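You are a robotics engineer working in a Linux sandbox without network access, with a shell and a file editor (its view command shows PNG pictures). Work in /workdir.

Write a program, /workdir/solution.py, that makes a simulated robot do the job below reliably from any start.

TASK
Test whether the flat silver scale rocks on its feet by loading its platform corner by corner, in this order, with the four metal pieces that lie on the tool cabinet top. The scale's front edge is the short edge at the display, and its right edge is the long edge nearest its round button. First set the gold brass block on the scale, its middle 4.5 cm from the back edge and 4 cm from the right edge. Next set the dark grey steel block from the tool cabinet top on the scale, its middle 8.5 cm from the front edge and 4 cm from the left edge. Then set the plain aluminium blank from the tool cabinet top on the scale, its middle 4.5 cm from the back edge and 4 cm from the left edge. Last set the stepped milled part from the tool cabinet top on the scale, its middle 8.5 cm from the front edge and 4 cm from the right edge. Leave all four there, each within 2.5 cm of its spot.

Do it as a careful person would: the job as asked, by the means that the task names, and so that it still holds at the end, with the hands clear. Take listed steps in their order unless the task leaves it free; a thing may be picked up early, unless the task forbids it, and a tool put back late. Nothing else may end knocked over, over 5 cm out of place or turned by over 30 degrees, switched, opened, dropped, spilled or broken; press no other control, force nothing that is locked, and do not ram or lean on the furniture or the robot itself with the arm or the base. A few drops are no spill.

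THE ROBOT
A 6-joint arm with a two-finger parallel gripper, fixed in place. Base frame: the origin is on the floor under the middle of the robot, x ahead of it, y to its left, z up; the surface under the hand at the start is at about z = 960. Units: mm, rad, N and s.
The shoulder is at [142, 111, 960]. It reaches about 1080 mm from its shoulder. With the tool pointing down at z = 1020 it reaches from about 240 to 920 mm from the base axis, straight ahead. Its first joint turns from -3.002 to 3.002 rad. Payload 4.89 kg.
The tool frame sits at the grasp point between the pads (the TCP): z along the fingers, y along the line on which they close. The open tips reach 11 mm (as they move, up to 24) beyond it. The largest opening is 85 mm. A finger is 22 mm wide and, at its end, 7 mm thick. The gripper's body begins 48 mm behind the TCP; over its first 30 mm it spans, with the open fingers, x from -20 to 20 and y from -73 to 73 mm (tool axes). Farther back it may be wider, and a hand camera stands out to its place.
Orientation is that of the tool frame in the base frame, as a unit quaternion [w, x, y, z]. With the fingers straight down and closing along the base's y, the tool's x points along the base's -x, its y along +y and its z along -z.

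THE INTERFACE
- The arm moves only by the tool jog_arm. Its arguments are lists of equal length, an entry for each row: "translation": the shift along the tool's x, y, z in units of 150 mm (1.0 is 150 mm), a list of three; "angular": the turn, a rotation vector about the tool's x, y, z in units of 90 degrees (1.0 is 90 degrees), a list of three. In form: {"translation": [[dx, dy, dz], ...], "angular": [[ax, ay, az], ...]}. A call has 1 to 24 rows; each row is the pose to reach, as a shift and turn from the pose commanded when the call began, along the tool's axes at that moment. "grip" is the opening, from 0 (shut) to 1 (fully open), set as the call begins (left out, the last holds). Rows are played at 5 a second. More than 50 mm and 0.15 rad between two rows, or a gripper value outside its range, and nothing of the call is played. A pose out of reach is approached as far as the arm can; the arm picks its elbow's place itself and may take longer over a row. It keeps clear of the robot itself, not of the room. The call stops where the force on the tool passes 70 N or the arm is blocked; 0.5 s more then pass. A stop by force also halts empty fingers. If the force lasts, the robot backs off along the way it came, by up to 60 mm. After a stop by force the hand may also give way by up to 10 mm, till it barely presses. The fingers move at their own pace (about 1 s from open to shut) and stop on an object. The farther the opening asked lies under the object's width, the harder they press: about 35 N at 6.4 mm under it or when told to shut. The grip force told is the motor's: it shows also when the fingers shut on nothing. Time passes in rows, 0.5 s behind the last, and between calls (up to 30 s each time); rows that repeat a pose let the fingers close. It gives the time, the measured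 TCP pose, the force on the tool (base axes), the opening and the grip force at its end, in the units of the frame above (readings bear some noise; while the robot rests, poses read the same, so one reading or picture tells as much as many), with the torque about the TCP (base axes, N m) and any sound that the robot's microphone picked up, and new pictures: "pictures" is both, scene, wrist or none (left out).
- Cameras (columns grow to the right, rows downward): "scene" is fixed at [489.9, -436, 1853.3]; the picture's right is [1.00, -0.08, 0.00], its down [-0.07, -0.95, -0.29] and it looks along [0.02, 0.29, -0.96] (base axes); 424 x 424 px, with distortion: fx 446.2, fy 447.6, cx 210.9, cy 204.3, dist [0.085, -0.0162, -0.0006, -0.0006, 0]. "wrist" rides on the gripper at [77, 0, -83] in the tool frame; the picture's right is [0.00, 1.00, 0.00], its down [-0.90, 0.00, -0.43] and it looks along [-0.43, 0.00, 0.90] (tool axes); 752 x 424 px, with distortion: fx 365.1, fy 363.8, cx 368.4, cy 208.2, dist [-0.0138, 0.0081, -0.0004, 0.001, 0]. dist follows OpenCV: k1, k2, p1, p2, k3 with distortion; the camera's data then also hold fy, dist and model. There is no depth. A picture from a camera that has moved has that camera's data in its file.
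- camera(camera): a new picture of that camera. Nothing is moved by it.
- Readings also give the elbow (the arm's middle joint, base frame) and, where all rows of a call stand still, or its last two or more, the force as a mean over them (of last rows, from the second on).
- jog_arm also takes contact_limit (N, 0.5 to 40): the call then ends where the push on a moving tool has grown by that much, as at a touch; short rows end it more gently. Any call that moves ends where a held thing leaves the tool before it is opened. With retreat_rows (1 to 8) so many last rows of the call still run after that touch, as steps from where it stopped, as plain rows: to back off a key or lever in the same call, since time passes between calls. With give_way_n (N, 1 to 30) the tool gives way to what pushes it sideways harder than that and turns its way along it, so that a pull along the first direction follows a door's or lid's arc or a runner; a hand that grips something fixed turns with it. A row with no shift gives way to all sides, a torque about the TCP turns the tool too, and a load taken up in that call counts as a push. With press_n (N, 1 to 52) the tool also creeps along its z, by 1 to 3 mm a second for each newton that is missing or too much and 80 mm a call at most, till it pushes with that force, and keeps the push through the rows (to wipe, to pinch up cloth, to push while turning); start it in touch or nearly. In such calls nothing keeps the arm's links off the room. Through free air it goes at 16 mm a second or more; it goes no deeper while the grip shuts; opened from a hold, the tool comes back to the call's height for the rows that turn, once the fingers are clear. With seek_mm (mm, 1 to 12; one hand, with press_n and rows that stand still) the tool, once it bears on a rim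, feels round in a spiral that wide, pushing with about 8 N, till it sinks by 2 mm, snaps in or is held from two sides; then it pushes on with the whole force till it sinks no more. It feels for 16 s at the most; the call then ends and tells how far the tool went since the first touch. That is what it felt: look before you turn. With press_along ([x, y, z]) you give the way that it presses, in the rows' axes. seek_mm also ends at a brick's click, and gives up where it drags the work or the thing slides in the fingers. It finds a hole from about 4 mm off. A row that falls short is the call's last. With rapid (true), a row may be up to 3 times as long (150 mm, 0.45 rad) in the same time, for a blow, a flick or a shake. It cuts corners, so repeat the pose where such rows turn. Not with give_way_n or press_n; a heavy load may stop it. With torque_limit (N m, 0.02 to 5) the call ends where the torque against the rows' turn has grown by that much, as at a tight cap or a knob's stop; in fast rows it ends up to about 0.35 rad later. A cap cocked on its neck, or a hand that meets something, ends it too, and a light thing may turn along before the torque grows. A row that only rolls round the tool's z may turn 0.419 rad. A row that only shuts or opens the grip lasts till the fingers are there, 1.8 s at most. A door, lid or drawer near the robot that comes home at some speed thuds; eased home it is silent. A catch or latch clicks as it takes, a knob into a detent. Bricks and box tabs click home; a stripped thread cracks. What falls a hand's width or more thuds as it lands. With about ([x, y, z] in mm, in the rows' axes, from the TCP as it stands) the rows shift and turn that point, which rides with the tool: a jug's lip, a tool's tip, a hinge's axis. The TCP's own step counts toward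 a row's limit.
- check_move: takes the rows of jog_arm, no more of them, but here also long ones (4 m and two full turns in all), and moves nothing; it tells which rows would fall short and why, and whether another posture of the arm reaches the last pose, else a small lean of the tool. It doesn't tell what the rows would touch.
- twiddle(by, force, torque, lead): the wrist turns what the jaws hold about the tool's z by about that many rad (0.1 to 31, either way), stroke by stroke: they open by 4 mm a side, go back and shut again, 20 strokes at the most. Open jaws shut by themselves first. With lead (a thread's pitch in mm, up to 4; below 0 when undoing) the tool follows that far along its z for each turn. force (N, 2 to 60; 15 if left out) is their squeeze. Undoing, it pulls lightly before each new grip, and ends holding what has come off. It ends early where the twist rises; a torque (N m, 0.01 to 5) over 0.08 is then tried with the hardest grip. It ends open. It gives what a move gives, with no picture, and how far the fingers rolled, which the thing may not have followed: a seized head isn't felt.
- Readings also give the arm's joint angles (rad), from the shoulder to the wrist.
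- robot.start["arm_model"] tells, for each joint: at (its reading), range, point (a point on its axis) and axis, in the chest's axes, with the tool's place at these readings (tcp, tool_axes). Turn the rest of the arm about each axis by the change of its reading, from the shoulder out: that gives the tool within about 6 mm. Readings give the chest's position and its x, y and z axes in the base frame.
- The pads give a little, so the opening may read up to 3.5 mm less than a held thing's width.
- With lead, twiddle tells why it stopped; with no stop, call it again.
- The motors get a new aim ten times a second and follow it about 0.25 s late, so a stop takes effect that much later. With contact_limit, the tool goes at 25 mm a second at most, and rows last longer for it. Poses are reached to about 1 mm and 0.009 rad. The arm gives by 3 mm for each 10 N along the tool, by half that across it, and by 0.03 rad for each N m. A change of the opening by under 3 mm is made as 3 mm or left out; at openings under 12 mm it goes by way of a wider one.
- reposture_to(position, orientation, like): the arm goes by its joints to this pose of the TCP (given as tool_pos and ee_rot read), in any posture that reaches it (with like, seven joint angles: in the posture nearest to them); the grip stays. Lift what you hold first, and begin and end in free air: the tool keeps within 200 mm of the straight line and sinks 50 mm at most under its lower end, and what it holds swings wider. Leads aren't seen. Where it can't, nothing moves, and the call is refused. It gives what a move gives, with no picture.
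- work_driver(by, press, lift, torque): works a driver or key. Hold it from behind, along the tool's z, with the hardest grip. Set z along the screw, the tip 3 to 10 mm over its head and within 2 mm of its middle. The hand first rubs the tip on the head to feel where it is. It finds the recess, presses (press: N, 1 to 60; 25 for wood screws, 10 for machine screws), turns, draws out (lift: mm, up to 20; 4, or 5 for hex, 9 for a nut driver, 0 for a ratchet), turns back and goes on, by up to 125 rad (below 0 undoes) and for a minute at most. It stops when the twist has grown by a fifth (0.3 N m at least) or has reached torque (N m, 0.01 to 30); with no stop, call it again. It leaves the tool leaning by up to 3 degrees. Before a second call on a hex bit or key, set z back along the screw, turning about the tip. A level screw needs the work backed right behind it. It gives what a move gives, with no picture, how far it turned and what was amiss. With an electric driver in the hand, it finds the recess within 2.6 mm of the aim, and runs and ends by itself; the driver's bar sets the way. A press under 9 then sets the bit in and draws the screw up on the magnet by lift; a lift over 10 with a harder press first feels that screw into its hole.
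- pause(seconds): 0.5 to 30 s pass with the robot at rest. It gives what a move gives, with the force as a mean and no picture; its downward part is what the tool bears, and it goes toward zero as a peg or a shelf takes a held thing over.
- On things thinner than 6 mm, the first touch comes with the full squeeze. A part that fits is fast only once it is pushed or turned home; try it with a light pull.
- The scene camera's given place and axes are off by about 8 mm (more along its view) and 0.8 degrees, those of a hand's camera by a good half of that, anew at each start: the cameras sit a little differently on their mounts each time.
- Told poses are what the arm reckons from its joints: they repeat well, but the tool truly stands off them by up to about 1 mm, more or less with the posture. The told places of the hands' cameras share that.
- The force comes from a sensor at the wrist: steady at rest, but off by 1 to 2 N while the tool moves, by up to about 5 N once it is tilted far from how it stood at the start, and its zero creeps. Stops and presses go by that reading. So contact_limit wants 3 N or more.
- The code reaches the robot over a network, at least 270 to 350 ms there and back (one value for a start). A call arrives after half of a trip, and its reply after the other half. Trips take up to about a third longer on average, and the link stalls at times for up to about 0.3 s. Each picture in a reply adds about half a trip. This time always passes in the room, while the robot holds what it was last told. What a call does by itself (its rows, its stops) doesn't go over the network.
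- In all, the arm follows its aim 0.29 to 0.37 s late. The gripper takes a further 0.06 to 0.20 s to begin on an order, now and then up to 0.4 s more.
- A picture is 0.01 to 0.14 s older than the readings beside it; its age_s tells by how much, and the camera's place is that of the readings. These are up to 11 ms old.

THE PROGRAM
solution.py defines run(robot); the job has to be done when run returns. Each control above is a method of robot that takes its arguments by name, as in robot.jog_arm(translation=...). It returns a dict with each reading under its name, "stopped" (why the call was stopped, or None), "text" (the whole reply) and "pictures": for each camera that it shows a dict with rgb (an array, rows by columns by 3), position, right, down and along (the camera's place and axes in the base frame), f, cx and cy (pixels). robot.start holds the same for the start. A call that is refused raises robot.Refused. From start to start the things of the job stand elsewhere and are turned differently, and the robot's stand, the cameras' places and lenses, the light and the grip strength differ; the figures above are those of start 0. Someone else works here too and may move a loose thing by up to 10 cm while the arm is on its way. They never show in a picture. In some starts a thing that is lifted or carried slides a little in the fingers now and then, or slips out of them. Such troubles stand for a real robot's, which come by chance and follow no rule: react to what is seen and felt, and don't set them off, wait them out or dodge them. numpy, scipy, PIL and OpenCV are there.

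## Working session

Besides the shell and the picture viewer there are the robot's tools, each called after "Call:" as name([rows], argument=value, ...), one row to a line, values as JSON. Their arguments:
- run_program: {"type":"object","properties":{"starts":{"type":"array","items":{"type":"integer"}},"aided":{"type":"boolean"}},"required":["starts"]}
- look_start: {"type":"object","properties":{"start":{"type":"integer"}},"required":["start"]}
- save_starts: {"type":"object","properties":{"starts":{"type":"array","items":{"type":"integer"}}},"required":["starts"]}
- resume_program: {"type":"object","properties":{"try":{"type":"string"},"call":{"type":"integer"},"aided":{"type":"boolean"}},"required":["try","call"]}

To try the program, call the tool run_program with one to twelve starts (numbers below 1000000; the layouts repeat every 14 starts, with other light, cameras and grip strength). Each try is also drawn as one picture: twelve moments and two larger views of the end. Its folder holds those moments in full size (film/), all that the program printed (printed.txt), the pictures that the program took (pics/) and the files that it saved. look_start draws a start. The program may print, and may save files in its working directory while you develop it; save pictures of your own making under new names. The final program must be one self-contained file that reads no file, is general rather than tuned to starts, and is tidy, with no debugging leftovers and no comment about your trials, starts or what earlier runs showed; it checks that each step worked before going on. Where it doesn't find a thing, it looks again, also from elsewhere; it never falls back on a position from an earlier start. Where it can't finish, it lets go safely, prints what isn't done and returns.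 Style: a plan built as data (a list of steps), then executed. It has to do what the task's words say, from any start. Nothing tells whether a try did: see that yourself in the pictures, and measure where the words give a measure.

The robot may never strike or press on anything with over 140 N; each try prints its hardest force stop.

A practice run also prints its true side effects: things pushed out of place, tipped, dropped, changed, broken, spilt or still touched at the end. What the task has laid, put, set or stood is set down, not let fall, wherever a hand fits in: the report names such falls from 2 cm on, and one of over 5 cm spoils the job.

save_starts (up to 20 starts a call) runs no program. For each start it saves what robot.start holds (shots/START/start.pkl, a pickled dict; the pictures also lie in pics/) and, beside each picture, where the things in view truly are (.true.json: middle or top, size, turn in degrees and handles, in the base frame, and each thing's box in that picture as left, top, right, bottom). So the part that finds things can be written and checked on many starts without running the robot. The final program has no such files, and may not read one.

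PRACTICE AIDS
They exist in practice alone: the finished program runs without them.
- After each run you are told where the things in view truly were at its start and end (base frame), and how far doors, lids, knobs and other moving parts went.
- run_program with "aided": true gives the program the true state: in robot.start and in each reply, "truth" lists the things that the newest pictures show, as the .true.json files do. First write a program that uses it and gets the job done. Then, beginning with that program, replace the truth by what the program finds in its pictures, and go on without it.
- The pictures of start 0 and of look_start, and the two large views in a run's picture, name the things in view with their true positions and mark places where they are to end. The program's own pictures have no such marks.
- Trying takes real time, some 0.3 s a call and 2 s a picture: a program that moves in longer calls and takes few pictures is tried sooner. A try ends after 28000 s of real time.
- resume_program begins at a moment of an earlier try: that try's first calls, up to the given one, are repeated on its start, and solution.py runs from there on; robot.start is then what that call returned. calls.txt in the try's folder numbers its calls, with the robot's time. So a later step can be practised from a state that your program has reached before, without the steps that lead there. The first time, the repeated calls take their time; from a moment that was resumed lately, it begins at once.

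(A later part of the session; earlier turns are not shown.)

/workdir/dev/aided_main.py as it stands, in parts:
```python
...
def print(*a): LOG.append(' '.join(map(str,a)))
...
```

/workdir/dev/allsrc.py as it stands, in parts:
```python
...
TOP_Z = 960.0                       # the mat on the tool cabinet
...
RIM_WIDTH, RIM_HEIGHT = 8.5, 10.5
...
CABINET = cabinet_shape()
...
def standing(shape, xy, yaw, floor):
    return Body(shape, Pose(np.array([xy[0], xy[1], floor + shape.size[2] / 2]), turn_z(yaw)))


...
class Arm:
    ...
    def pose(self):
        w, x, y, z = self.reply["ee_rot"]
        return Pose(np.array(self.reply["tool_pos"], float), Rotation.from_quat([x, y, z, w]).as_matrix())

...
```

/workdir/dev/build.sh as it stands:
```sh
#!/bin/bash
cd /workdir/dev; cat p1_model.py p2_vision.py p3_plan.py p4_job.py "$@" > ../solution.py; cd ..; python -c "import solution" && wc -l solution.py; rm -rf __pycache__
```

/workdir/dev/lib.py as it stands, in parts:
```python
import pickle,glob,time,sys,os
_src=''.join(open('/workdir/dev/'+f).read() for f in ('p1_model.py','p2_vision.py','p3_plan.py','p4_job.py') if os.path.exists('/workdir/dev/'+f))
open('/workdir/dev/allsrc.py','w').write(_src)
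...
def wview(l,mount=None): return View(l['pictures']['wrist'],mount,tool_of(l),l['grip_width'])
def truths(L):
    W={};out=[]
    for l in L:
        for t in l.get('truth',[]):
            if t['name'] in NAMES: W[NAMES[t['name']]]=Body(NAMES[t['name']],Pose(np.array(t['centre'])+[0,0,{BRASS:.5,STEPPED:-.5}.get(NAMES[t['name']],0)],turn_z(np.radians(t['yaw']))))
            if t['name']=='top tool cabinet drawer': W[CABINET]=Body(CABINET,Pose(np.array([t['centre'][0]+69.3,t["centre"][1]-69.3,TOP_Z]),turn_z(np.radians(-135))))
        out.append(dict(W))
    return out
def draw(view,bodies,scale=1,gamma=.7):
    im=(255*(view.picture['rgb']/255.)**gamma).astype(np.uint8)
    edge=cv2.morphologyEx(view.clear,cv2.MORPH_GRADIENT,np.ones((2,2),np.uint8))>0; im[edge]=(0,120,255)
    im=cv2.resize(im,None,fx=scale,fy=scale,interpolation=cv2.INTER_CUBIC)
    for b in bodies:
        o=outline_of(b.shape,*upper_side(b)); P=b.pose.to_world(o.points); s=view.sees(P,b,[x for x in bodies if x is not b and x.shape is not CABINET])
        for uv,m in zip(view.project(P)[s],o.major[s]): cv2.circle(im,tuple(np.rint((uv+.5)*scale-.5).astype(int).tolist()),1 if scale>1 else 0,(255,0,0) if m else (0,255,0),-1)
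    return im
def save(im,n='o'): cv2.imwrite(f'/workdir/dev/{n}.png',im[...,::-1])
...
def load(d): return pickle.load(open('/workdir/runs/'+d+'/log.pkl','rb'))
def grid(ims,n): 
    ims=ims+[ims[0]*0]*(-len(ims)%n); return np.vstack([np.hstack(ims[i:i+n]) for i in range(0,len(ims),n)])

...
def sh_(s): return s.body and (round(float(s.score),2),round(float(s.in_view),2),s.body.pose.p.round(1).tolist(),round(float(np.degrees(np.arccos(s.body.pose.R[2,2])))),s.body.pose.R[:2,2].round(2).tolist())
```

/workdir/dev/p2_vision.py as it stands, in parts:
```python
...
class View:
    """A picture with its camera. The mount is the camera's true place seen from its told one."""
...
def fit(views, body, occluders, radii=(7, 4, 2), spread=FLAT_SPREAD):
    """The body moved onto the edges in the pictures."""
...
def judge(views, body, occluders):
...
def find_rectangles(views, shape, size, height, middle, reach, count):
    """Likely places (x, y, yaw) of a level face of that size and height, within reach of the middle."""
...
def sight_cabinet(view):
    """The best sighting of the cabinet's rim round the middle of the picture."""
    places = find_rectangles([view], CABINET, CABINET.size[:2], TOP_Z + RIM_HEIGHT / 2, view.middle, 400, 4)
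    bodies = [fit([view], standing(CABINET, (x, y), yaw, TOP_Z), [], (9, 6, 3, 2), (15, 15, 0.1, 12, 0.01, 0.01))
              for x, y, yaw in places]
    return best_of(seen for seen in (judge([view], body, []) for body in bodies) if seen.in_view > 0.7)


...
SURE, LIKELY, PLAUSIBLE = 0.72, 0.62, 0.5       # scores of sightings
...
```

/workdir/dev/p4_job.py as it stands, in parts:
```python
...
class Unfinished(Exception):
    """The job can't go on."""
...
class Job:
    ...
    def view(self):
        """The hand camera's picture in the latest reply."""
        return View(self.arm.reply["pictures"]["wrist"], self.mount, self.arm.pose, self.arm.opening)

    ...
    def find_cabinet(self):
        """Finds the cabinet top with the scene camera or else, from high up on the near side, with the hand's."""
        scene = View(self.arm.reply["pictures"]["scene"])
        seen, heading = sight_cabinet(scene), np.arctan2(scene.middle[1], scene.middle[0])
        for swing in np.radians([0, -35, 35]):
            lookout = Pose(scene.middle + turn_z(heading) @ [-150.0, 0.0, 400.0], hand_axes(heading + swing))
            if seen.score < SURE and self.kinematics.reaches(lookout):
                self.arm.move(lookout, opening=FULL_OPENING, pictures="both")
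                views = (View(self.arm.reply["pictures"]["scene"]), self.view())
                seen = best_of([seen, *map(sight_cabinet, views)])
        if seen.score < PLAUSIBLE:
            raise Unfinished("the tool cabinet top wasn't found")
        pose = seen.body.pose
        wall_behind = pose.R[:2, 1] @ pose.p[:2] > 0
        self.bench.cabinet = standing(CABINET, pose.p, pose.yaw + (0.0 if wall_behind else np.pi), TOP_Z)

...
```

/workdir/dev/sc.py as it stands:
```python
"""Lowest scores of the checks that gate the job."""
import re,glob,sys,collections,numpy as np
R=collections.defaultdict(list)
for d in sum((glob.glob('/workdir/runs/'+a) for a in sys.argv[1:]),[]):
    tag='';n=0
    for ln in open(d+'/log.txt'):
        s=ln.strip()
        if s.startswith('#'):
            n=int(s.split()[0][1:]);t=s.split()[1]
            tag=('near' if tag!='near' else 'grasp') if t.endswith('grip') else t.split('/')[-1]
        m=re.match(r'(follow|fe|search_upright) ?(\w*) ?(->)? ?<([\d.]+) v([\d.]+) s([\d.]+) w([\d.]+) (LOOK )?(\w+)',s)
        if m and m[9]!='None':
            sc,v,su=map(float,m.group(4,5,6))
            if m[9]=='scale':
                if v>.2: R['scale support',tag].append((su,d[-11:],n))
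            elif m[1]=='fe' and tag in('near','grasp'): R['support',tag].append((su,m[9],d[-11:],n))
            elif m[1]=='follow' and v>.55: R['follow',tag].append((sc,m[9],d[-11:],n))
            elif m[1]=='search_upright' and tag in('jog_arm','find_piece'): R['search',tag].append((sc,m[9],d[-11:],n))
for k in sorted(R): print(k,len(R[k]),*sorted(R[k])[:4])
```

Call:
run_program(starts=[104,147,161,162,132,135], aided=true)

```text
start 104: the program ran to its end; ended at 27 s after 7 calls; force stops 0; side effects: none; picture: runs/014_start104/film.png
truly, at the start (base frame, mm): brass block middle [646.0, -206.0, 972.0], turned -177.0 degrees; parts scale pan top [470.0, -328.0, 978.0], turned 45.0 degrees; steel block middle [565.0, -112.0, 970.0], turned -71.0 degrees; aluminium blank middle [735.0, -144.0, 980.0], turned 45.0 degrees; unchecked part middle [690.0, -47.0, 980.0], turned 45.0 degrees; top tool cabinet drawer middle [473.0, -190.0, 872.0], slid to 0.0 (shut 0.0, open 375.0); parts scale middle [482.0, -341.0, 969.0], turned 45.0 degrees; parts scale tare button middle [582.0, -363.0, 979.0], slid to -0.0 (shut 0.0, open 2.0)
truly, at the end (base frame, mm): brass block middle [646.0, -206.0, 972.0], turned -177.0 degrees; parts scale pan top [470.0, -328.0, 978.0], turned 45.0 degrees; steel block middle [565.0, -112.0, 970.0], turned -71.0 degrees; aluminium blank middle [735.0, -144.0, 980.0], turned 45.0 degrees; unchecked part middle [690.0, -47.0, 980.0], turned 45.0 degrees; parts scale middle [482.0, -341.0, 969.0], turned 45.0 degrees; parts scale tare button middle [582.0, -363.0, 979.0], slid to -0.0 (shut 0.0, open 2.0); top tool cabinet drawer middle [473.0, -190.0, 872.0], slid to 0.0 (shut 0.0, open 375.0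)
truly, parts that move: top tool cabinet drawer slides from 0 (shut) to 375 (open) mm: 0 at the start, 0 to 0 on the way, 0 at the end; parts scale tare button slides from 0 (shut) to 2 (open) mm: -0 at the start, -0 to -0 on the way, -0 at the end
<0.90 v0.72 s0.96 w0.82 tool [541.7, -263.1, 958.0] y45 t0>
tool [543.2, -259.7, 960.0] y-135 t0
Done: the four pieces stand on their spots.

start 147: the program ran to its end; ended at 11 s after 3 calls; force stops 0; side effects: none; picture: runs/014_start147/film.png
truly, at the start (base frame, mm): brass block middle [786.0, -263.0, 972.0], turned 45.0 degrees; parts scale pan top [576.0, -363.0, 978.0], turned 45.0 degrees; steel block middle [670.0, -159.0, 970.0], turned -160.0 degrees; aluminium blank middle [924.0, -226.0, 980.0], turned 45.0 degrees; unchecked part middle [776.0, -110.0, 980.0], turned 45.0 degrees; parts scale middle [588.0, -376.0, 969.0], turned 45.0 degrees; parts scale tare button middle [688.0, -398.0, 979.0], slid to -0.0 (shut 0.0, open 2.0); top tool cabinet drawer middle [579.0, -226.0, 872.0], slid to 0.0 (shut 0.0, open 375.0)
truly, at the end (base frame, mm): brass block middle [786.0, -263.0, 972.0], turned 45.0 degrees; parts scale pan top [576.0, -363.0, 978.0], turned 45.0 degrees; steel block middle [670.0, -159.0, 970.0], turned -160.0 degrees; aluminium blank middle [924.0, -226.0, 980.0], turned 45.0 degrees; unchecked part middle [776.0, -110.0, 980.0], turned 45.0 degrees; parts scale middle [588.0, -376.0, 969.0], turned 45.0 degrees; parts scale tare button middle [688.0, -398.0, 979.0], slid to -0.0 (shut 0.0, open 2.0)
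truly, parts that move: parts scale tare button slides from 0 (shut) to 2 (open) mm: -0 at the start, -0 to -0 on the way, -0 at the end; top tool cabinet drawer slides from 0 (shut) to 375 (open) mm: 0 at the start, 0 to 0 on the way, 0 at the end
<0.00 v0.00 s0.00 w0.00 LOOK None>
<0.00 v0.00 s0.00 w0.00 LOOK None>
<0.00 v0.00 s0.00 w0.00 LOOK None>
Stopped: the tool cabinet top wasn't found.
Not done: find the tool cabinet top; s.

start 161: the program ran to its end; ended at 13 s after 3 calls; force stops 0; side effects: none; picture: runs/014_start161/film.png
truly, at the start (base frame, mm): brass block middle [786.0, -263.0, 972.0], turned 45.0 degrees; parts scale pan top [576.0, -363.0, 978.0], turned 45.0 degrees; steel block middle [670.0, -159.0, 970.0], turned -160.0 degrees; aluminium blank middle [924.0, -226.0, 980.0], turned 45.0 degrees; unchecked part middle [776.0, -110.0, 980.0], turned 45.0 degrees; top tool cabinet drawer middle [579.0, -226.0, 872.0], slid to 0.0 (shut 0.0, open 375.0)
truly, at the end (base frame, mm): brass block middle [786.0, -263.0, 972.0], turned 45.0 degrees; parts scale pan top [576.0, -363.0, 978.0], turned 45.0 degrees; steel block middle [670.0, -159.0, 970.0], turned -160.0 degrees; aluminium blank middle [924.0, -226.0, 980.0], turned 45.0 degrees; unchecked part middle [776.0, -110.0, 980.0], turned 45.0 degrees; parts scale middle [588.0, -376.0, 969.0], turned 45.0 degrees
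truly, parts that move: top tool cabinet drawer slides from 0 (shut) to 375 (open) mm: 0 at the start, 0 to 0 on the way, 0 at the end
<0.00 v0.00 s0.00 w0.00 LOOK None>
<0.00 v0.00 s0.00 w0.00 LOOK None>
<0.00 v0.00 s0.00 w0.00 LOOK None>
Stopped: the tool cabinet top wasn't found.
Not done: find the tool cabinet top; s.

start 162: the program ran to its end; ended at 27 s after 7 calls; force stops 0; side effects: none; picture: runs/014_start162/film.png
truly, at the start (base frame, mm): brass block middle [757.0, -191.0, 972.0], turned 41.0 degrees; parts scale pan top [530.0, -291.0, 978.0], turned 45.0 degrees; steel block middle [640.0, -103.0, 970.0], turned 82.0 degrees; aluminium blank middle [911.0, -141.0, 980.0], turned 45.0 degrees; unchecked part middle [754.0, -36.0, 980.0], turned 45.0 degrees; parts scale middle [542.0, -303.0, 969.0], turned 45.0 degrees; parts scale tare button middle [642.0, -325.0, 979.0], slid to -0.0 (shut 0.0, open 2.0); top tool cabinet drawer middle [544.0, -190.0, 872.0], slid to 0.0 (shut 0.0, open 375.0)
truly, at the end (base frame, mm): brass block middle [757.0, -191.0, 972.0], turned 41.0 degrees; parts scale pan top [530.0, -291.0, 978.0], turned 45.0 degrees; steel block middle [640.0, -103.0, 970.0], turned 82.0 degrees; aluminium blank middle [911.0, -141.0, 980.0], turned 45.0 degrees; unchecked part middle [754.0, -36.0, 980.0], turned 45.0 degrees; parts scale middle [542.0, -303.0, 969.0], turned 45.0 degrees; parts scale tare button middle [642.0, -325.0, 979.0], slid to -0.0 (shut 0.0, open 2.0); top tool cabinet drawer middle [544.0, -190.0, 872.0], slid to 0.0 (shut 0.0, open 375.0)
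truly, parts that move: parts scale tare button slides from 0 (shut) to 2 (open) mm: -0 at the start, -0 to -0 on the way, -0 at the end; top tool cabinet drawer slides from 0 (shut) to 375 (open) mm: 0 at the start, 0 to 0 on the way, 0 at the end
<0.99 v0.76 s1.00 w1.00 tool [615.0, -266.3, 960.8] y45 t0>
tool [612.5, -260.4, 960.0] y-135 t0
Done: the four pieces stand on their spots.

start 132: the program ran to its end; ended at 26 s after 7 calls; force stops 0; side effects: none; picture: runs/014_start132/film.png
truly, at the start (base frame, mm): brass block middle [646.0, -206.0, 972.0], turned -177.0 degrees; parts scale pan top [470.0, -328.0, 978.0], turned 45.0 degrees; steel block middle [565.0, -112.0, 970.0], turned -71.0 degrees; aluminium blank middle [735.0, -144.0, 980.0], turned 45.0 degrees; unchecked part middle [690.0, -47.0, 980.0], turned 45.0 degrees; parts scale middle [482.0, -341.0, 969.0], turned 45.0 degrees; top tool cabinet drawer middle [473.0, -190.0, 872.0], slid to 0.0 (shut 0.0, open 375.0); parts scale tare button middle [582.0, -363.0, 979.0], slid to -0.0 (shut 0.0, open 2.0)
truly, at the end (base frame, mm): brass block middle [646.0, -206.0, 972.0], turned -177.0 degrees; parts scale pan top [470.0, -328.0, 978.0], turned 45.0 degrees; steel block middle [565.0, -112.0, 970.0], turned -71.0 degrees; aluminium blank middle [735.0, -144.0, 980.0], turned 45.0 degrees; unchecked part middle [690.0, -47.0, 980.0], turned 45.0 degrees; parts scale middle [482.0, -341.0, 969.0], turned 45.0 degrees; parts scale tare button middle [582.0, -363.0, 979.0], slid to -0.0 (shut 0.0, open 2.0); top tool cabinet drawer middle [473.0, -190.0, 872.0], slid to 0.0 (shut 0.0, open 375.0)
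truly, parts that move: top tool cabinet drawer slides from 0 (shut) to 375 (open) mm: 0 at the start, 0 to 0 on the way, 0 at the end; parts scale tare button slides from 0 (shut) to 2 (open) mm: -0 at the start, -0 to -0 on the way, -0 at the end
<0.87 v0.70 s0.95 w0.82 tool [526.0, -268.3, 957.4] y45 t1>
tool [533.5, -258.9, 960.0] y-135 t0
Done: the four pieces stand on their spots.

start 135: the program ran to its end; ended at 12 s after 3 calls; force stops 0; side effects: none; picture: runs/014_start135/film.png
truly, at the start (base frame, mm): brass block middle [754.0, -219.0, 972.0], turned -26.0 degrees; parts scale pan top [506.0, -294.0, 978.0], turned 45.0 degrees; steel block middle [658.0, -128.0, 970.0], turned -80.0 degrees; aluminium blank middle [823.0, -71.0, 980.0], turned 45.0 degrees; unchecked part middle [721.0, -65.0, 980.0], turned 45.0 degrees
truly, at the end (base frame, mm): brass block middle [754.0, -219.0, 972.0], turned -26.0 degrees; parts scale pan top [506.0, -294.0, 978.0], turned 45.0 degrees; steel block middle [658.0, -128.0, 970.0], turned -80.0 degrees; aluminium blank middle [823.0, -71.0, 980.0], turned 45.0 degrees; unchecked part middle [721.0, -65.0, 980.0], turned 45.0 degrees
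<0.00 v0.00 s0.00 w0.00 LOOK None>
<0.00 v0.00 s0.00 w0.00 LOOK None>
<0.00 v0.00 s0.00 w0.00 LOOK None>
Stopped: the tool cabinet top wasn't found.
Not done: find the tool cabinet top; s.
```

```bash
cd /workdir/dev; cat > t22.py <<'E'
from lib import *
ims=[]
for d in ('014_start147','014_start161','014_start135'):
    L=load(d); W=truths(L)[-1]
    for n in (1,2,3):
        v=wview(L[n]); ims.append(cv2.resize(draw(v,[W[CABINET]] if CABINET in W else []),None,fx=.6,fy=.6,interpolation=cv2.INTER_AREA))
        places = find_rectangles([v], CABINET, CABINET.size[:2], TOP_Z + RIM_HEIGHT / 2, v.middle, 400, 4)
        print(d,n,[sh_(judge([v],fit([v], standing(CABINET, (x, y), yaw, TOP_Z), [], (9, 6, 3, 2), (15, 15, 0.1, 12, 0.01, 0.01)),[]))[:3] for x,y,yaw in places[:2]])
save(grid(ims,3))
E
python t22.py
```

```text
014_start147 1 [(0.96, 0.61, [650.3, -287.2, 960.0]), (0.33, 0.55, [588.9, -219.6, 961.9])]
014_start147 2 [(0.96, 0.58, [649.2, -289.0, 958.0]), (0.46, 0.52, [592.9, -218.3, 960.1])]
014_start147 3 [(0.95, 0.57, [645.3, -293.4, 958.0]), (0.58, 0.54, [580.3, -356.0, 951.5])]
014_start161 1 [(0.95, 0.68, [640.8, -292.7, 958.2]), (0.44, 0.67, [741.6, -190.8, 958.0])]
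014_start161 2 [(0.88, 0.53, [644.9, -291.4, 963.3]), (0.52, 0.55, [494.6, -298.8, 954.3])]
014_start161 3 [(0.88, 0.66, [642.6, -293.0, 962.3]), (0.56, 0.64, [742.1, -192.5, 961.5])]
014_start135 1 [(0.68, 0.62, [612.5, -261.0, 961.3]), (0.34, 0.45, [717.6, -166.0, 947.8])]
014_start135 2 [(0.71, 0.69, [609.9, -264.0, 960.0]), (0.58, 0.64, [521.7, -360.7, 946.4])]
014_start135 3 [(0.85, 0.61, [612.5, -263.7, 960.6]), (0.6, 0.42, [519.3, -362.3, 951.4])]
```

View /workdir/dev/o.png

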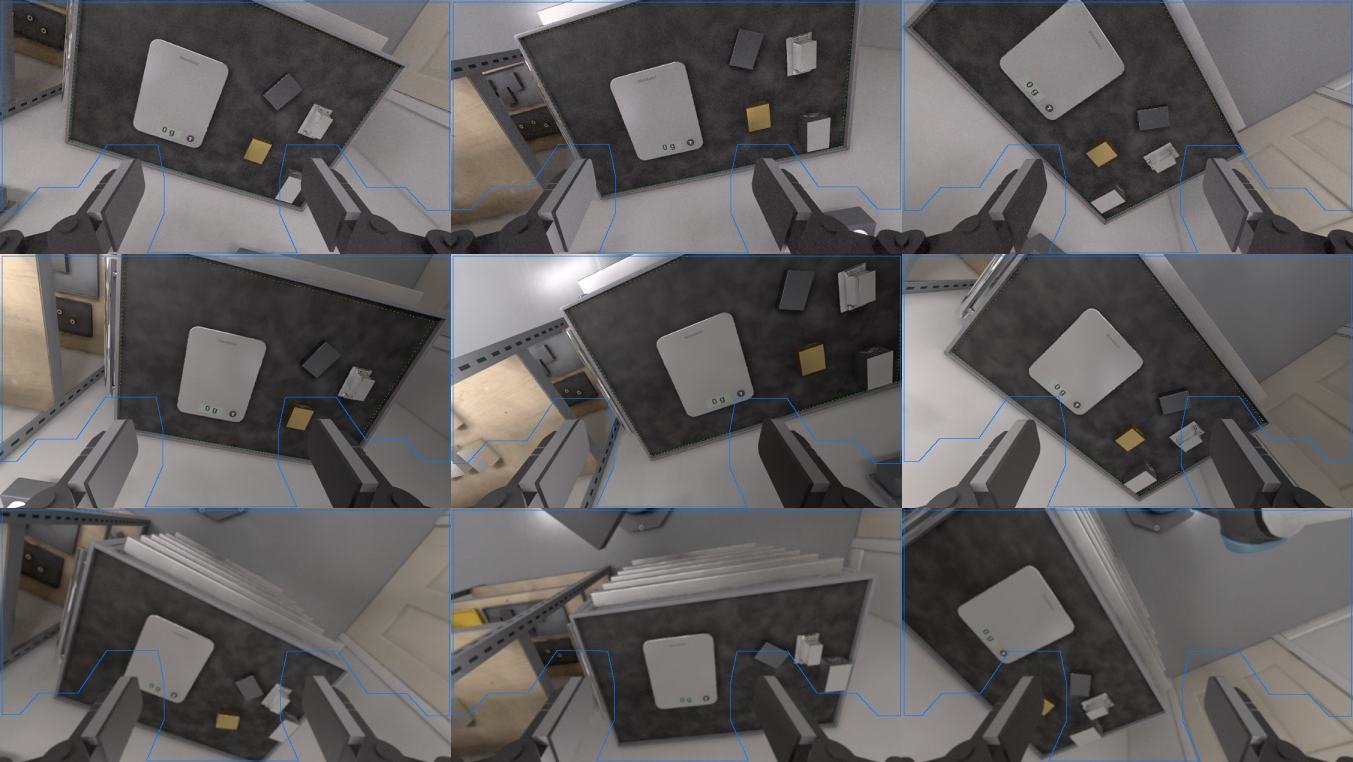

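```bash
cd /workdir/dev; python - <<'E'
p=open('p2_vision.py').read()
p=p.replace("(judge([view], body, []) for body in bodies) if seen.in_view > 0.7)","(judge([view], body, []) for body in bodies) if seen.in_view > 0.5)")
open('p2_vision.py','w').write(p)
p=open('p4_job.py').read()
p=p.replace('''        if seen.score < PLAUSIBLE:
            raise Unfinished("the tool cabinet''','''        if seen.score < LIKELY:
            raise Unfinished("the tool cabinet''')
open('p4_job.py','w').write(p)
E
cat > t23.py <<'E'
from lib import *
import json
from multiprocessing import Pool
cv2.setNumThreads(1)
ids=sorted(int(os.path.basename(d)) for d in glob.glob('/workdir/shots/*'))
TR={}
for n in ids:
    for f in glob.glob(f'/workdir/shots/{n}/pics/*.true.json'):
        for t in json.load(open(f))['things']:
            if t['name']=='top tool cabinet drawer': TR[n%14]=np.array(t['centre'][:2])+[69.3,-69.3]
def one(n):
    s=pickle.load(open(f'/workdir/shots/{n}/start.pkl','rb')); view=View(s['pictures']['scene']); out=[]
    for crop in (0,1):
        if crop:   # narrower lens: blank out a random border
            rng=np.random.default_rng(n); a,b,c,d=rng.integers(3,75,4)
            view.clear[:a]=0; view.clear[-b:]=0; view.clear[:,:c]=0; view.clear[:,-d:]=0
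        seen=sight_cabinet(view)
        out.append((n,crop,round(float(seen.score),2),round(float(seen.in_view),2),round(float(np.linalg.norm(seen.body.pose.p[:2]-TR[n%14]))) if seen.body and n%14 in TR else -1))
    return out
if __name__=='__main__':
    R=sum(Pool(2).map(one,ids),[])
    print('low or off:',[r for r in R if r[2]<.72 or r[4]>35]); print(len(R),[r for r in R if r[0]==104])
E
time python t23.py
```

```text
low or off: [(1, 1, 0.0, 0.0, -1), (2, 0, 0.68, 0.87, 1), (2, 1, 0.67, 0.83, 1), (9, 1, 0.57, 0.52, 2), (12, 0, 0.61, 0.56, 313), (12, 1, 0.66, 0.61, 19), (13, 1, 0.0, 0.0, -1), (104, 1, 0.0, 0.0, -1), (125, 1, 0.0, 0.0, -1), (137, 1, 0.27, 0.57, 121), (147, 1, 0.0, 0.0, -1), (161, 0, 0.66, 1.0, 24), (161, 1, 0.64, 0.87, 25), (162, 0, 0.67, 1.0, 24), (162, 1, 0.69, 0.85, 23), (174, 1, 0.0, 0.0, -1)]
160 [(104, 0, 0.91, 0.62, 23), (104, 1, 0.0, 0.0, -1)]
real	2m55.984s
user	4m24.153s
sys	0m3.115s
```

```bash
cd /workdir/dev; ./build.sh spy.py
```

```text
1540 solution.py
```

Call:
run_program(starts=[104,135,161,162,107,108,109,110,111,112,113])

```text
start 104: the program ran to its end; ended at 277 s after 82 calls; force stops 0; side effects: none; picture: runs/015_start104/film.png
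truly, at the start (base frame, mm): brass block middle [646.0, -206.0, 972.0], turned -177.0 degrees; parts scale pan top [470.0, -328.0, 978.0], turned 45.0 degrees; steel block middle [565.0, -112.0, 970.0], turned -71.0 degrees; aluminium blank middle [735.0, -144.0, 980.0], turned 45.0 degrees; unchecked part middle [690.0, -47.0, 980.0], turned 45.0 degrees; top tool cabinet drawer middle [473.0, -190.0, 872.0], slid to 0.0 (shut 0.0, open 375.0); parts scale middle [482.0, -341.0, 969.0], turned 45.0 degrees; parts scale tare button middle [582.0, -363.0, 979.0], slid to -0.0 (shut 0.0, open 2.0)
truly, at the end (base frame, mm): brass block middle [468.0, -263.0, 990.0], turned -135.0 degrees; parts scale pan top [470.0, -328.0, 978.0], turned 45.0 degrees; steel block middle [468.0, -390.0, 988.0], turned -135.0 degrees; aluminium blank middle [405.0, -327.0, 998.0], turned 45.0 degrees; unchecked part middle [531.0, -325.0, 998.0], turned 46.0 degrees; parts scale middle [482.0, -341.0, 969.0], turned 45.0 degrees; top tool cabinet drawer middle [473.0, -190.0, 872.0], slid to 0.0 (shut 0.0, open 375.0); parts scale tare button middle [582.0, -363.0, 979.0], slid to -0.0 (shut 0.0, open 2.0)
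truly, parts that move: top tool cabinet drawer slides from 0 (shut) to 375 (open) mm: 0 at the start, 0 to 0 on the way, 0 at the end; parts scale tare button slides from 0 (shut) to 2 (open) mm: -0 at the start, -0 to -0 on the way, -0 at the end
Done: the four pieces stand on their spots.

start 135: the program ran to its end; ended at 203 s after 59 calls; force stops 0; side effects: none; picture: runs/015_start135/film.png
truly, at the start (base frame, mm): brass block middle [754.0, -219.0, 972.0], turned -26.0 degrees; parts scale pan top [506.0, -294.0, 978.0], turned 45.0 degrees; steel block middle [658.0, -128.0, 970.0], turned -80.0 degrees; aluminium blank middle [823.0, -71.0, 980.0], turned 45.0 degrees; unchecked part middle [721.0, -65.0, 980.0], turned 45.0 degrees
truly, at the end (base frame, mm): brass block middle [505.0, -229.0, 990.0], turned -135.0 degrees; parts scale pan top [506.0, -294.0, 978.0], turned 45.0 degrees; steel block middle [506.0, -357.0, 988.0], turned -135.0 degrees; aluminium blank middle [442.0, -293.0, 998.0], turned 45.0 degrees; unchecked part middle [569.0, -292.0, 998.0], turned 45.0 degrees; parts scale middle [519.0, -307.0, 969.0], turned 45.0 degrees; parts scale tare button middle [619.0, -329.0, 979.0], slid to -0.0 (shut 0.0, open 2.0); top tool cabinet drawer middle [544.0, -190.0, 872.0], slid to 0.0 (shut 0.0, open 375.0)
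truly, parts that move: parts scale tare button slides from 0 (shut) to 2 (open) mm: -0 at the start, -0 to -0 on the way, -0 at the end; top tool cabinet drawer slides from 0 (shut) to 375 (open) mm: 0 at the start, 0 to 0 on the way, 0 at the end
Done: the four pieces stand on their spots.

start 161: the program ran to its end; ended at 244 s after 74 calls; force stops 0; side effects: none; picture: runs/015_start161/film.png
truly, at the start (base frame, mm): brass block middle [786.0, -263.0, 972.0], turned 45.0 degrees; parts scale pan top [576.0, -363.0, 978.0], turned 45.0 degrees; steel block middle [670.0, -159.0, 970.0], turned -160.0 degrees; aluminium blank middle [924.0, -226.0, 980.0], turned 45.0 degrees; unchecked part middle [776.0, -110.0, 980.0], turned 45.0 degrees; top tool cabinet drawer middle [579.0, -226.0, 872.0], slid to 0.0 (shut 0.0, open 375.0)
truly, at the end (base frame, mm): brass block middle [575.0, -297.0, 990.0], turned 45.0 degrees; parts scale pan top [576.0, -363.0, 978.0], turned 45.0 degrees; steel block middle [576.0, -426.0, 988.0], turned -135.0 degrees; aluminium blank middle [510.0, -362.0, 998.0], turned 45.0 degrees; unchecked part middle [638.0, -361.0, 998.0], turned 45.0 degrees; parts scale middle [588.0, -376.0, 969.0], turned 45.0 degrees; top tool cabinet drawer middle [579.0, -226.0, 872.0], slid to 0.0 (shut 0.0, open 375.0); parts scale tare button middle [688.0, -398.0, 979.0], slid to -0.0 (shut 0.0, open 2.0); second tool cabinet drawer middle [579.0, -226.0, 779.0], slid to 0.0 (shut 0.0, open 375.0)
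truly, parts that move: top tool cabinet drawer slides from 0 (shut) to 375 (open) mm: 0 at the start, 0 to 0 on the way, 0 at the end; parts scale tare button slides from 0 (shut) to 2 (open) mm: -0 at the start, -0 to -0 on the way, -0 at the end; second tool cabinet drawer slides from 0 (shut) to 375 (open) mm: 0 at the start, 0 to 0 on the way, 0 at the end; third tool cabinet drawer slides from 0 (shut) to 375 (open) mm: 0 at the start, 0 to 0 on the way, 0 at the end; fourth tool cabinet drawer slides from 0 (shut) to 375 (open) mm: 0 at the start, 0 to 0 on the way, 0 at the end
Done: the four pieces stand on their spots.

start 162: the program ran to its end; ended at 224 s after 64 calls; force stops 0; side effects: none; picture: runs/015_start162/film.png
truly, at the start (base frame, mm): brass block middle [757.0, -191.0, 972.0], turned 41.0 degrees; parts scale pan top [530.0, -291.0, 978.0], turned 45.0 degrees; steel block middle [640.0, -103.0, 970.0], turned 82.0 degrees; aluminium blank middle [911.0, -141.0, 980.0], turned 45.0 degrees; unchecked part middle [754.0, -36.0, 980.0], turned 45.0 degrees; parts scale middle [542.0, -303.0, 969.0], turned 45.0 degrees; parts scale tare button middle [642.0, -325.0, 979.0], slid to -0.0 (shut 0.0, open 2.0); top tool cabinet drawer middle [544.0, -190.0, 872.0], slid to 0.0 (shut 0.0, open 375.0)
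truly, at the end (base frame, mm): brass block middle [527.0, -226.0, 990.0], turned 45.0 degrees; parts scale pan top [530.0, -291.0, 978.0], turned 45.0 degrees; steel block middle [528.0, -354.0, 988.0], turned 45.0 degrees; aluminium blank middle [465.0, -290.0, 998.0], turned 45.0 degrees; unchecked part middle [592.0, -290.0, 998.0], turned 45.0 degrees; parts scale middle [542.0, -303.0, 969.0], turned 45.0 degrees; parts scale tare button middle [642.0, -325.0, 979.0], slid to -0.0 (shut 0.0, open 2.0); top tool cabinet drawer middle [544.0, -190.0, 872.0], slid to 0.0 (shut 0.0, open 375.0)
truly, parts that move: parts scale tare button slides from 0 (shut) to 2 (open) mm: -0 at the start, -0 to -0 on the way, -0 at the end; top tool cabinet drawer slides from 0 (shut) to 375 (open) mm: 0 at the start, 0 to 0 on the way, 0 at the end
Done: the four pieces stand on their spots.

start 107: the program ran to its end; ended at 214 s after 63 calls; force stops 0; side effects: none; picture: runs/015_start107/film.png
truly, at the start (base frame, mm): brass block middle [754.0, -218.0, 972.0], turned -26.0 degrees; parts scale pan top [506.0, -294.0, 978.0], turned 45.0 degrees; steel block middle [658.0, -128.0, 970.0], turned -80.0 degrees; aluminium blank middle [823.0, -71.0, 980.0], turned 45.0 degrees; unchecked part middle [721.0, -65.0, 980.0], turned 45.0 degrees; parts scale middle [519.0, -307.0, 969.0], turned 45.0 degrees; parts scale tare button middle [619.0, -329.0, 979.0], slid to -0.0 (shut 0.0, open 2.0)
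truly, at the end (base frame, mm): brass block middle [505.0, -229.0, 990.0], turned 45.0 degrees; parts scale pan top [506.0, -294.0, 978.0], turned 45.0 degrees; steel block middle [505.0, -355.0, 988.0], turned -135.0 degrees; aluminium blank middle [442.0, -292.0, 998.0], turned 45.0 degrees; unchecked part middle [571.0, -293.0, 998.0], turned 45.0 degrees; parts scale middle [519.0, -307.0, 969.0], turned 45.0 degrees; parts scale tare button middle [619.0, -329.0, 979.0], slid to -0.0 (shut 0.0, open 2.0); top tool cabinet drawer middle [544.0, -190.0, 872.0], slid to 0.0 (shut 0.0, open 375.0); second tool cabinet drawer middle [544.0, -190.0, 779.0], slid to 0.0 (shut 0.0, open 375.0)
truly, parts that move: parts scale tare button slides from 0 (shut) to 2 (open) mm: -0 at the start, -0 to -0 on the way, -0 at the end; top tool cabinet drawer slides from 0 (shut) to 375 (open) mm: 0 at the start, 0 to 0 on the way, 0 at the end; second tool cabinet drawer slides from 0 (shut) to 375 (open) mm: 0 at the start, 0 to 0 on the way, 0 at the end; third tool cabinet drawer slides from 0 (shut) to 375 (open) mm: 0 at the start, 0 to 0 on the way, 0 at the end; fourth tool cabinet drawer slides from 0 (shut) to 375 (open) mm: 0 at the start, 0 to 0 on the way, 0 at the end
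Done: the four pieces stand on their spots.

start 108: the program ran to its end; ended at 293 s after 88 calls; force stops 0; side effects: none; picture: runs/015_start108/film.png
truly, at the start (base frame, mm): brass block middle [795.0, -172.0, 972.0], turned 16.0 degrees; parts scale pan top [561.0, -279.0, 978.0], turned 45.0 degrees; steel block middle [653.0, -66.0, 970.0], turned -146.0 degrees; aluminium blank middle [931.0, -167.0, 980.0], turned 45.0 degrees; unchecked part middle [770.0, 5.0, 980.0], turned 45.0 degrees; parts scale middle [574.0, -291.0, 969.0], turned 45.0 degrees; parts scale tare button middle [674.0, -313.0, 979.0], slid to -0.0 (shut 0.0, open 2.0); top tool cabinet drawer middle [579.0, -155.0, 872.0], slid to 0.0 (shut 0.0, open 375.0)
truly, at the end (base frame, mm): brass block middle [559.0, -214.0, 990.0], turned 45.0 degrees; parts scale pan top [561.0, -279.0, 978.0], turned 45.0 degrees; steel block middle [560.0, -342.0, 988.0], turned -135.0 degrees; aluminium blank middle [497.0, -277.0, 998.0], turned 45.0 degrees; unchecked part middle [624.0, -278.0, 998.0], turned 45.0 degrees; parts scale middle [574.0, -291.0, 969.0], turned 45.0 degrees; parts scale tare button middle [674.0, -313.0, 979.0], slid to -0.0 (shut 0.0, open 2.0); top tool cabinet drawer middle [579.0, -155.0, 872.0], slid to 0.0 (shut 0.0, open 375.0)
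truly, parts that move: parts scale tare button slides from 0 (shut) to 2 (open) mm: -0 at the start, -0 to -0 on the way, -0 at the end; top tool cabinet drawer slides from 0 (shut) to 375 (open) mm: 0 at the start, 0 to 0 on the way, 0 at the end
Done: the four pieces stand on their spots.

start 109: the program ran to its end; ended at 200 s after 58 calls; force stops 0; side effects: none; picture: runs/015_start109/film.png
truly, at the start (base frame, mm): brass block middle [701.0, -202.0, 972.0], turned -3.0 degrees; parts scale pan top [501.0, -289.0, 978.0], turned 45.0 degrees; steel block middle [596.0, -74.0, 970.0], turned -89.0 degrees; aluminium blank middle [831.0, -178.0, 980.0], turned 45.0 degrees; unchecked part middle [696.0, -23.0, 980.0], turned 45.0 degrees; parts scale middle [514.0, -302.0, 969.0], turned 45.0 degrees; parts scale tare button middle [614.0, -324.0, 979.0], slid to -0.0 (shut 0.0, open 2.0); top tool cabinet drawer middle [509.0, -155.0, 872.0], slid to 0.0 (shut 0.0, open 375.0)
truly, at the end (base frame, mm): brass block middle [500.0, -224.0, 990.0], turned 45.0 degrees; parts scale pan top [501.0, -289.0, 978.0], turned 45.0 degrees; steel block middle [501.0, -351.0, 988.0], turned -135.0 degrees; aluminium blank middle [437.0, -288.0, 998.0], turned 45.0 degrees; unchecked part middle [563.0, -287.0, 998.0], turned 45.0 degrees; parts scale middle [514.0, -302.0, 969.0], turned 45.0 degrees; parts scale tare button middle [614.0, -324.0, 979.0], slid to -0.0 (shut 0.0, open 2.0); top tool cabinet drawer middle [509.0, -155.0, 872.0], slid to 0.0 (shut 0.0, open 375.0)
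truly, parts that move: parts scale tare button slides from 0 (shut) to 2 (open) mm: -0 at the start, -0 to -0 on the way, -0 at the end; top tool cabinet drawer slides from 0 (shut) to 375 (open) mm: 0 at the start, 0 to 0 on the way, 0 at the end
Done: the four pieces stand on their spots.

start 110: the program ran to its end; ended at 206 s after 59 calls; force stops 0; side effects: none; picture: runs/015_start110/film.png
truly, at the start (base frame, mm): brass block middle [697.0, -200.0, 972.0], turned 149.0 degrees; parts scale pan top [501.0, -288.0, 978.0], turned 45.0 degrees; steel block middle [591.0, -92.0, 970.0], turned -139.0 degrees; aluminium blank middle [835.0, -185.0, 980.0], turned 45.0 degrees; unchecked part middle [675.0, 8.0, 980.0], turned 45.0 degrees; top tool cabinet drawer middle [509.0, -155.0, 872.0], slid to 0.0 (shut 0.0, open 375.0); parts scale middle [513.0, -301.0, 969.0], turned 45.0 degrees; parts scale tare button middle [613.0, -323.0, 979.0], slid to -0.0 (shut 0.0, open 2.0)
truly, at the end (base frame, mm): brass block middle [499.0, -222.0, 990.0], turned 45.0 degrees; parts scale pan top [501.0, -288.0, 978.0], turned 45.0 degrees; steel block middle [499.0, -351.0, 988.0], turned -135.0 degrees; aluminium blank middle [436.0, -287.0, 998.0], turned 45.0 degrees; unchecked part middle [563.0, -287.0, 998.0], turned 45.0 degrees; parts scale middle [513.0, -301.0, 969.0], turned 45.0 degrees; parts scale tare button middle [613.0, -323.0, 979.0], slid to -0.0 (shut 0.0, open 2.0); top tool cabinet drawer middle [509.0, -155.0, 872.0], slid to 0.0 (shut 0.0, open 375.0)
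truly, parts that move: top tool cabinet drawer slides from 0 (shut) to 375 (open) mm: 0 at the start, 0 to 0 on the way, 0 at the end; parts scale tare button slides from 0 (shut) to 2 (open) mm: -0 at the start, -0 to -0 on the way, -0 at the end
Done: the four pieces stand on their spots.

start 111: the program ran to its end; ended at 201 s after 58 calls; force stops 0; side effects: none; picture: runs/015_start111/film.png
truly, at the start (base frame, mm): brass block middle [774.0, -243.0, 972.0], turned 15.0 degrees; parts scale pan top [540.0, -328.0, 978.0], turned 45.0 degrees; steel block middle [688.0, -165.0, 970.0], turned 18.0 degrees; aluminium blank middle [844.0, -123.0, 980.0], turned 45.0 degrees; unchecked part middle [745.0, -87.0, 980.0], turned 45.0 degrees; parts scale middle [553.0, -341.0, 969.0], turned 45.0 degrees
truly, at the end (base frame, mm): brass block middle [539.0, -262.0, 990.0], turned 45.0 degrees; parts scale pan top [540.0, -328.0, 978.0], turned 45.0 degrees; steel block middle [538.0, -390.0, 988.0], turned 45.0 degrees; aluminium blank middle [475.0, -326.0, 998.0], turned 45.0 degrees; unchecked part middle [603.0, -327.0, 998.0], turned 45.0 degrees; parts scale middle [553.0, -341.0, 969.0], turned 45.0 degrees; parts scale tare button middle [653.0, -363.0, 979.0], slid to -0.0 (shut 0.0, open 2.0); top tool cabinet drawer middle [579.0, -226.0, 872.0], slid to 0.0 (shut 0.0, open 375.0)
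truly, parts that move: parts scale tare button slides from 0 (shut) to 2 (open) mm: -0 at the start, -0 to -0 on the way, -0 at the end; top tool cabinet drawer slides from 0 (shut) to 375 (open) mm: 0 at the start, 0 to 0 on the way, 0 at the end
Done: the four pieces stand on their spots.

start 112: the program ran to its end; ended at 224 s after 63 calls; force stops 0; side effects: none; picture: runs/015_start112/film.png
truly, at the start (base frame, mm): brass block middle [747.0, -185.0, 972.0], turned 171.0 degrees; parts scale pan top [568.0, -285.0, 978.0], turned 45.0 degrees; steel block middle [680.0, -86.0, 970.0], turned 45.0 degrees; aluminium blank middle [853.0, -53.0, 980.0], turned 45.0 degrees; unchecked part middle [740.0, -22.0, 980.0], turned 45.0 degrees; parts scale middle [581.0, -298.0, 969.0], turned 45.0 degrees; parts scale tare button middle [680.0, -320.0, 979.0], slid to -0.0 (shut 0.0, open 2.0); top tool cabinet drawer middle [579.0, -155.0, 872.0], slid to 0.0 (shut 0.0, open 375.0)
truly, at the end (base frame, mm): brass block middle [568.0, -220.0, 990.0], turned -135.0 degrees; parts scale pan top [568.0, -285.0, 978.0], turned 45.0 degrees; steel block middle [567.0, -347.0, 988.0], turned 45.0 degrees; aluminium blank middle [503.0, -283.0, 998.0], turned 45.0 degrees; unchecked part middle [631.0, -283.0, 998.0], turned 45.0 degrees; parts scale middle [581.0, -298.0, 969.0], turned 45.0 degrees; parts scale tare button middle [680.0, -320.0, 979.0], slid to -0.0 (shut 0.0, open 2.0); top tool cabinet drawer middle [579.0, -155.0, 872.0], slid to 0.0 (shut 0.0, open 375.0)
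truly, parts that move: parts scale tare button slides from 0 (shut) to 2 (open) mm: -0 at the start, -0 to -0 on the way, -0 at the end; top tool cabinet drawer slides from 0 (shut) to 375 (open) mm: 0 at the start, 0 to 0 on the way, 0 at the end
Done: the four pieces stand on their spots.

start 113: the program ran to its end; ended at 246 s after 72 calls; force stops 0; side effects: none; picture: runs/015_start113/film.png
truly, at the start (base frame, mm): brass block middle [768.0, -234.0, 972.0], turned 55.0 degrees; parts scale pan top [572.0, -360.0, 978.0], turned 45.0 degrees; steel block middle [695.0, -188.0, 970.0], turned 41.0 degrees; aluminium blank middle [918.0, -260.0, 980.0], turned 45.0 degrees; unchecked part middle [776.0, -103.0, 980.0], turned 45.0 degrees
truly, at the end (base frame, mm): brass block middle [571.0, -294.0, 990.0], turned 45.0 degrees; parts scale pan top [572.0, -360.0, 978.0], turned 45.0 degrees; steel block middle [572.0, -421.0, 988.0], turned 45.0 degrees; aluminium blank middle [507.0, -357.0, 998.0], turned 45.0 degrees; unchecked part middle [635.0, -358.0, 998.0], turned 45.0 degrees; parts scale middle [585.0, -373.0, 969.0], turned 45.0 degrees; parts scale tare button middle [684.0, -395.0, 979.0], slid to -0.0 (shut 0.0, open 2.0); top tool cabinet drawer middle [579.0, -226.0, 872.0], slid to 0.0 (shut 0.0, open 375.0)
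truly, parts that move: parts scale tare button slides from 0 (shut) to 2 (open) mm: -0 at the start, -0 to -0 on the way, -0 at the end; top tool cabinet drawer slides from 0 (shut) to 375 (open) mm: 0 at the start, 0 to 0 on the way, 0 at the end
Done: the four pieces stand on their spots.
```

```bash
cd /workdir/dev; python rep.py '015_*' | cut -c1-600; python sc.py '015_*'; grep -h "sight_cabinet\|calibrate\|^fe <.*tool" ../runs/015_*/log.txt | cut -c1-90 | awk '{print $1,$2,$3,$4,$5}' | paste -sd' ' | fold -w 220
```

```text
015_start104 calls 82 miss 0.20 0.64 1.33 2.14 | 8:still_there brass!; 9:grip brass!; 11:find_piece brass; 17:measure_hold brass -> G(w50 o72 st-0/0 c1 [-1.0, 1.0, 15.9] lean2); 28:slip; 32:find_piece steel; 50:slip; 54:find_piece alumi; 73:measure_hold stepp -> G(w28 o50 st-0/0 c1 [1.5, 2.6, 27.2] lean1)
015_start107 calls 63 miss 0.52 1.15 1.32 2.45 | 45:still_there stepp!; 46:grip stepp!; 48:find_piece stepp
015_start108 calls 88 miss 1.19 1.25 0.36 0.61 | 36:slip; 40:find_piece alumi; 46:slip; 50:find_piece alumi; 56:slip; 60:find_piece alumi; 67:measure_hold alumi -> G(w50 o72 st-0/0 c0 [0.9, -0.1, 11.0] lean0)
015_start109 calls 58 miss 0.59 1.31 1.36 0.88 | 
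015_start110 calls 59 miss 1.10 0.15 1.14 0.58 | 
015_start111 calls 58 miss 1.13 1.03 0.50 0.83 | 
015_start112 calls 63 miss 1.45 0.22 0.81 1.28 | 8:still_there brass!; 9:grip brass!; 11:find_piece brass
015_start113 calls 72 miss 1.03 1.44 1.30 1.53 | 8:still_there brass!; 9:grip brass!; 11:find_piece brass; 41:slip; 45:find_piece alumi
015_start135 calls 59 miss 0.27 1.09 1.56 0.93 | 
015_start161 calls 74 miss 1.44 1.48 0.65 1.16 | 21:still_there steel!; 22:grip steel!; 24:find_piece steel; 30:slip; 34:find_piece steel; 53:measure_hold alumi -> G(w50 o72 st-0/0 c5 [-1.1, 0.9, 10.5] lean21)
015_start162 calls 64 miss 0.96 1.03 1.77 0.71 | 9:still_there brass!; 10:grip brass!; 12:find_piece brass
('follow', 'aim') 87 (0.73, 'brass', '15_start113', 24) (0.8, 'brass', '15_start113', 46) (0.81, 'brass', '15_start110', 20) (0.82, 'brass', '15_start104', 12)
('follow', 'find_piece') 30 (0.84, 'alumi', '15_start113', 11) (0.86, 'brass', '15_start104', 32) (0.89, 'brass', '15_start161', 34) (0.89, 'stepp', '15_start108', 50)
('follow', 'jog_arm') 88 (0.74, 'alumi', '15_start110', 58) (0.74, 'brass', '15_start135', 58) (0.75, 'alumi', '15_start112', 62) (0.76, 'alumi', '15_start135', 58)
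('follow', 'set_down') 93 (0.64, 'steel', '15_start108', 85) (0.78, 'steel', '15_start111', 55) (0.8, 'steel', '15_start135', 31) (0.81, 'steel', '15_start107', 60)
('scale support', 'aim') 24 (0.87, '15_start109', 7) (0.93, '15_start112', 7) (0.97, '15_start112', 12) (0.99, '15_start104', 7)
('scale support', 'carry') 39 (0.84, '15_start110', 25) (0.89, '15_start110', 38) (0.9, '15_start161', 40) (0.93, '15_start161', 13)
('scale support', 'find_piece') 13 (0.95, '15_start162', 12) (0.96, '15_start161', 34) (0.97, '15_start161', 24) (0.98, '15_start104', 32)
('scale support', 'jog_arm') 33 (0.99, '15_start107', 6) (0.99, '15_start107', 6) (0.99, '15_start107', 62) (0.99, '15_start135', 6)
('scale support', 'set_down') 44 (0.96, '15_start107', 18) (0.99, '15_start108', 30) (0.99, '15_start109', 43) (0.99, '15_start135', 44)
('search', 'find_piece') 13 (0.83, 'stepp', '15_start107', 48) (0.88, 'brass', '15_start104', 11) (0.93, 'alumi', '15_start104', 54) (0.93, 'brass', '15_start112', 11)
('search', 'jog_arm') 44 (0.77, 'stepp', '15_start135', 6) (0.82, 'alumi', '15_start135', 6) (0.82, 'brass', '15_start135', 6) (0.82, 'steel', '15_start135', 6)
('support', 'grasp') 51 (0.76, 'alumi', '15_start108', 33) (0.91, 'alumi', '15_start112', 38) (0.92, 'stepp', '15_start135', 47) (0.94, 'stepp', '15_start104', 70)
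('support', 'near') 57 (0.05, 'brass', '15_start162', 9) (0.07, 'brass', '15_start112', 8) (0.07, 'brass', '15_start113', 8) (0.08, 'brass', '15_start104', 8)
sight_cabinet -> <0.91 v0.62 s0.95 calibrate -> [P[-2.1, -0.3, -0.7],0.13] fe <0.78 v0.58 s0.87 w0.60 calibrate -> [P[-1.9, 0.2, -0.7],0.29] sight_cabinet -> <0.80 v0.95 s0.87 calibrate -> [P[3.6, -0.1, 1.0],0.17] fe <0.
37 v0.54 s0.55 w0.12 calibrate -> [P[3.6, 0.0, 1.0],0.28] sight_cabinet -> <0.90 v0.99 s0.95 calibrate -> [P[-0.6, 2.8, 3.5],0.15] fe <0.39 v0.53 s0.57 w0.12 calibrate -> [P[-0.2, 2.5, 3.7],0.27] sight_cabinet -> <0.72 v
0.97 s0.88 calibrate -> [P[-1.3, 2.1, -6.8],0.17] fe <0.47 v0.52 s0.66 w0.19 calibrate -> [P[-1.2, 2.3, -6.7],0.36] sight_cabinet -> <0.87 v0.95 s0.91 calibrate -> [P[3.9, -0.3, 8.2],0.15] fe <0.92 v0.59 s0.95 w0.89 cali
brate -> [P[4.1, -0.2, 8.3],0.30] sight_cabinet -> <0.98 v1.00 s1.00 calibrate -> [P[-0.4, -4.2, -0.1],0.16] fe <0.61 v0.58 s0.75 w0.27 calibrate -> [P[-0.0, -4.2, 0.1],0.32] sight_cabinet -> <0.97 v1.00 s0.99 calibrate 
-> [P[-4.0, -2.1, -14.3],0.16] fe <0.91 v0.54 s0.97 w0.96 calibrate -> [P[-3.6, -1.7, -14.1],0.31] sight_cabinet -> <0.90 v0.96 s0.95 calibrate -> [P[-1.2, 0.2, -4.7],0.15] fe <0.51 v0.43 s0.80 w0.19 calibrate -> [P[-0.5
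, 0.8, -4.3],0.26] sight_cabinet -> <0.97 v1.00 s1.00 calibrate -> [P[0.4, 0.8, 3.5],0.19] fe <0.45 v0.54 s0.58 w0.24 calibrate -> [P[0.2, 0.8, 3.4],0.36] sight_cabinet -> <0.66 v1.00 s0.81 sight_cabinet -> <0.82 v1.00 s
0.93 sight_cabinet -> <0.95 v0.68 s1.00 calibrate -> [P[0.1, 3.6, 9.4],0.18] fe <0.58 v0.42 s0.78 w0.64 calibrate -> [P[1.0, 3.5, 9.5],0.25] sight_cabinet -> <0.67 v1.00 s0.77 sight_cabinet -> <0.78 v1.00 s0.80 sight_cab
inet -> <0.99 v0.75 s1.00 calibrate -> [P[2.8, 0.1, -0.8],0.15] fe <0.85 v0.54 s0.95 w0.80 calibrate -> [P[3.1, 0.4, -0.6],0.28]
```

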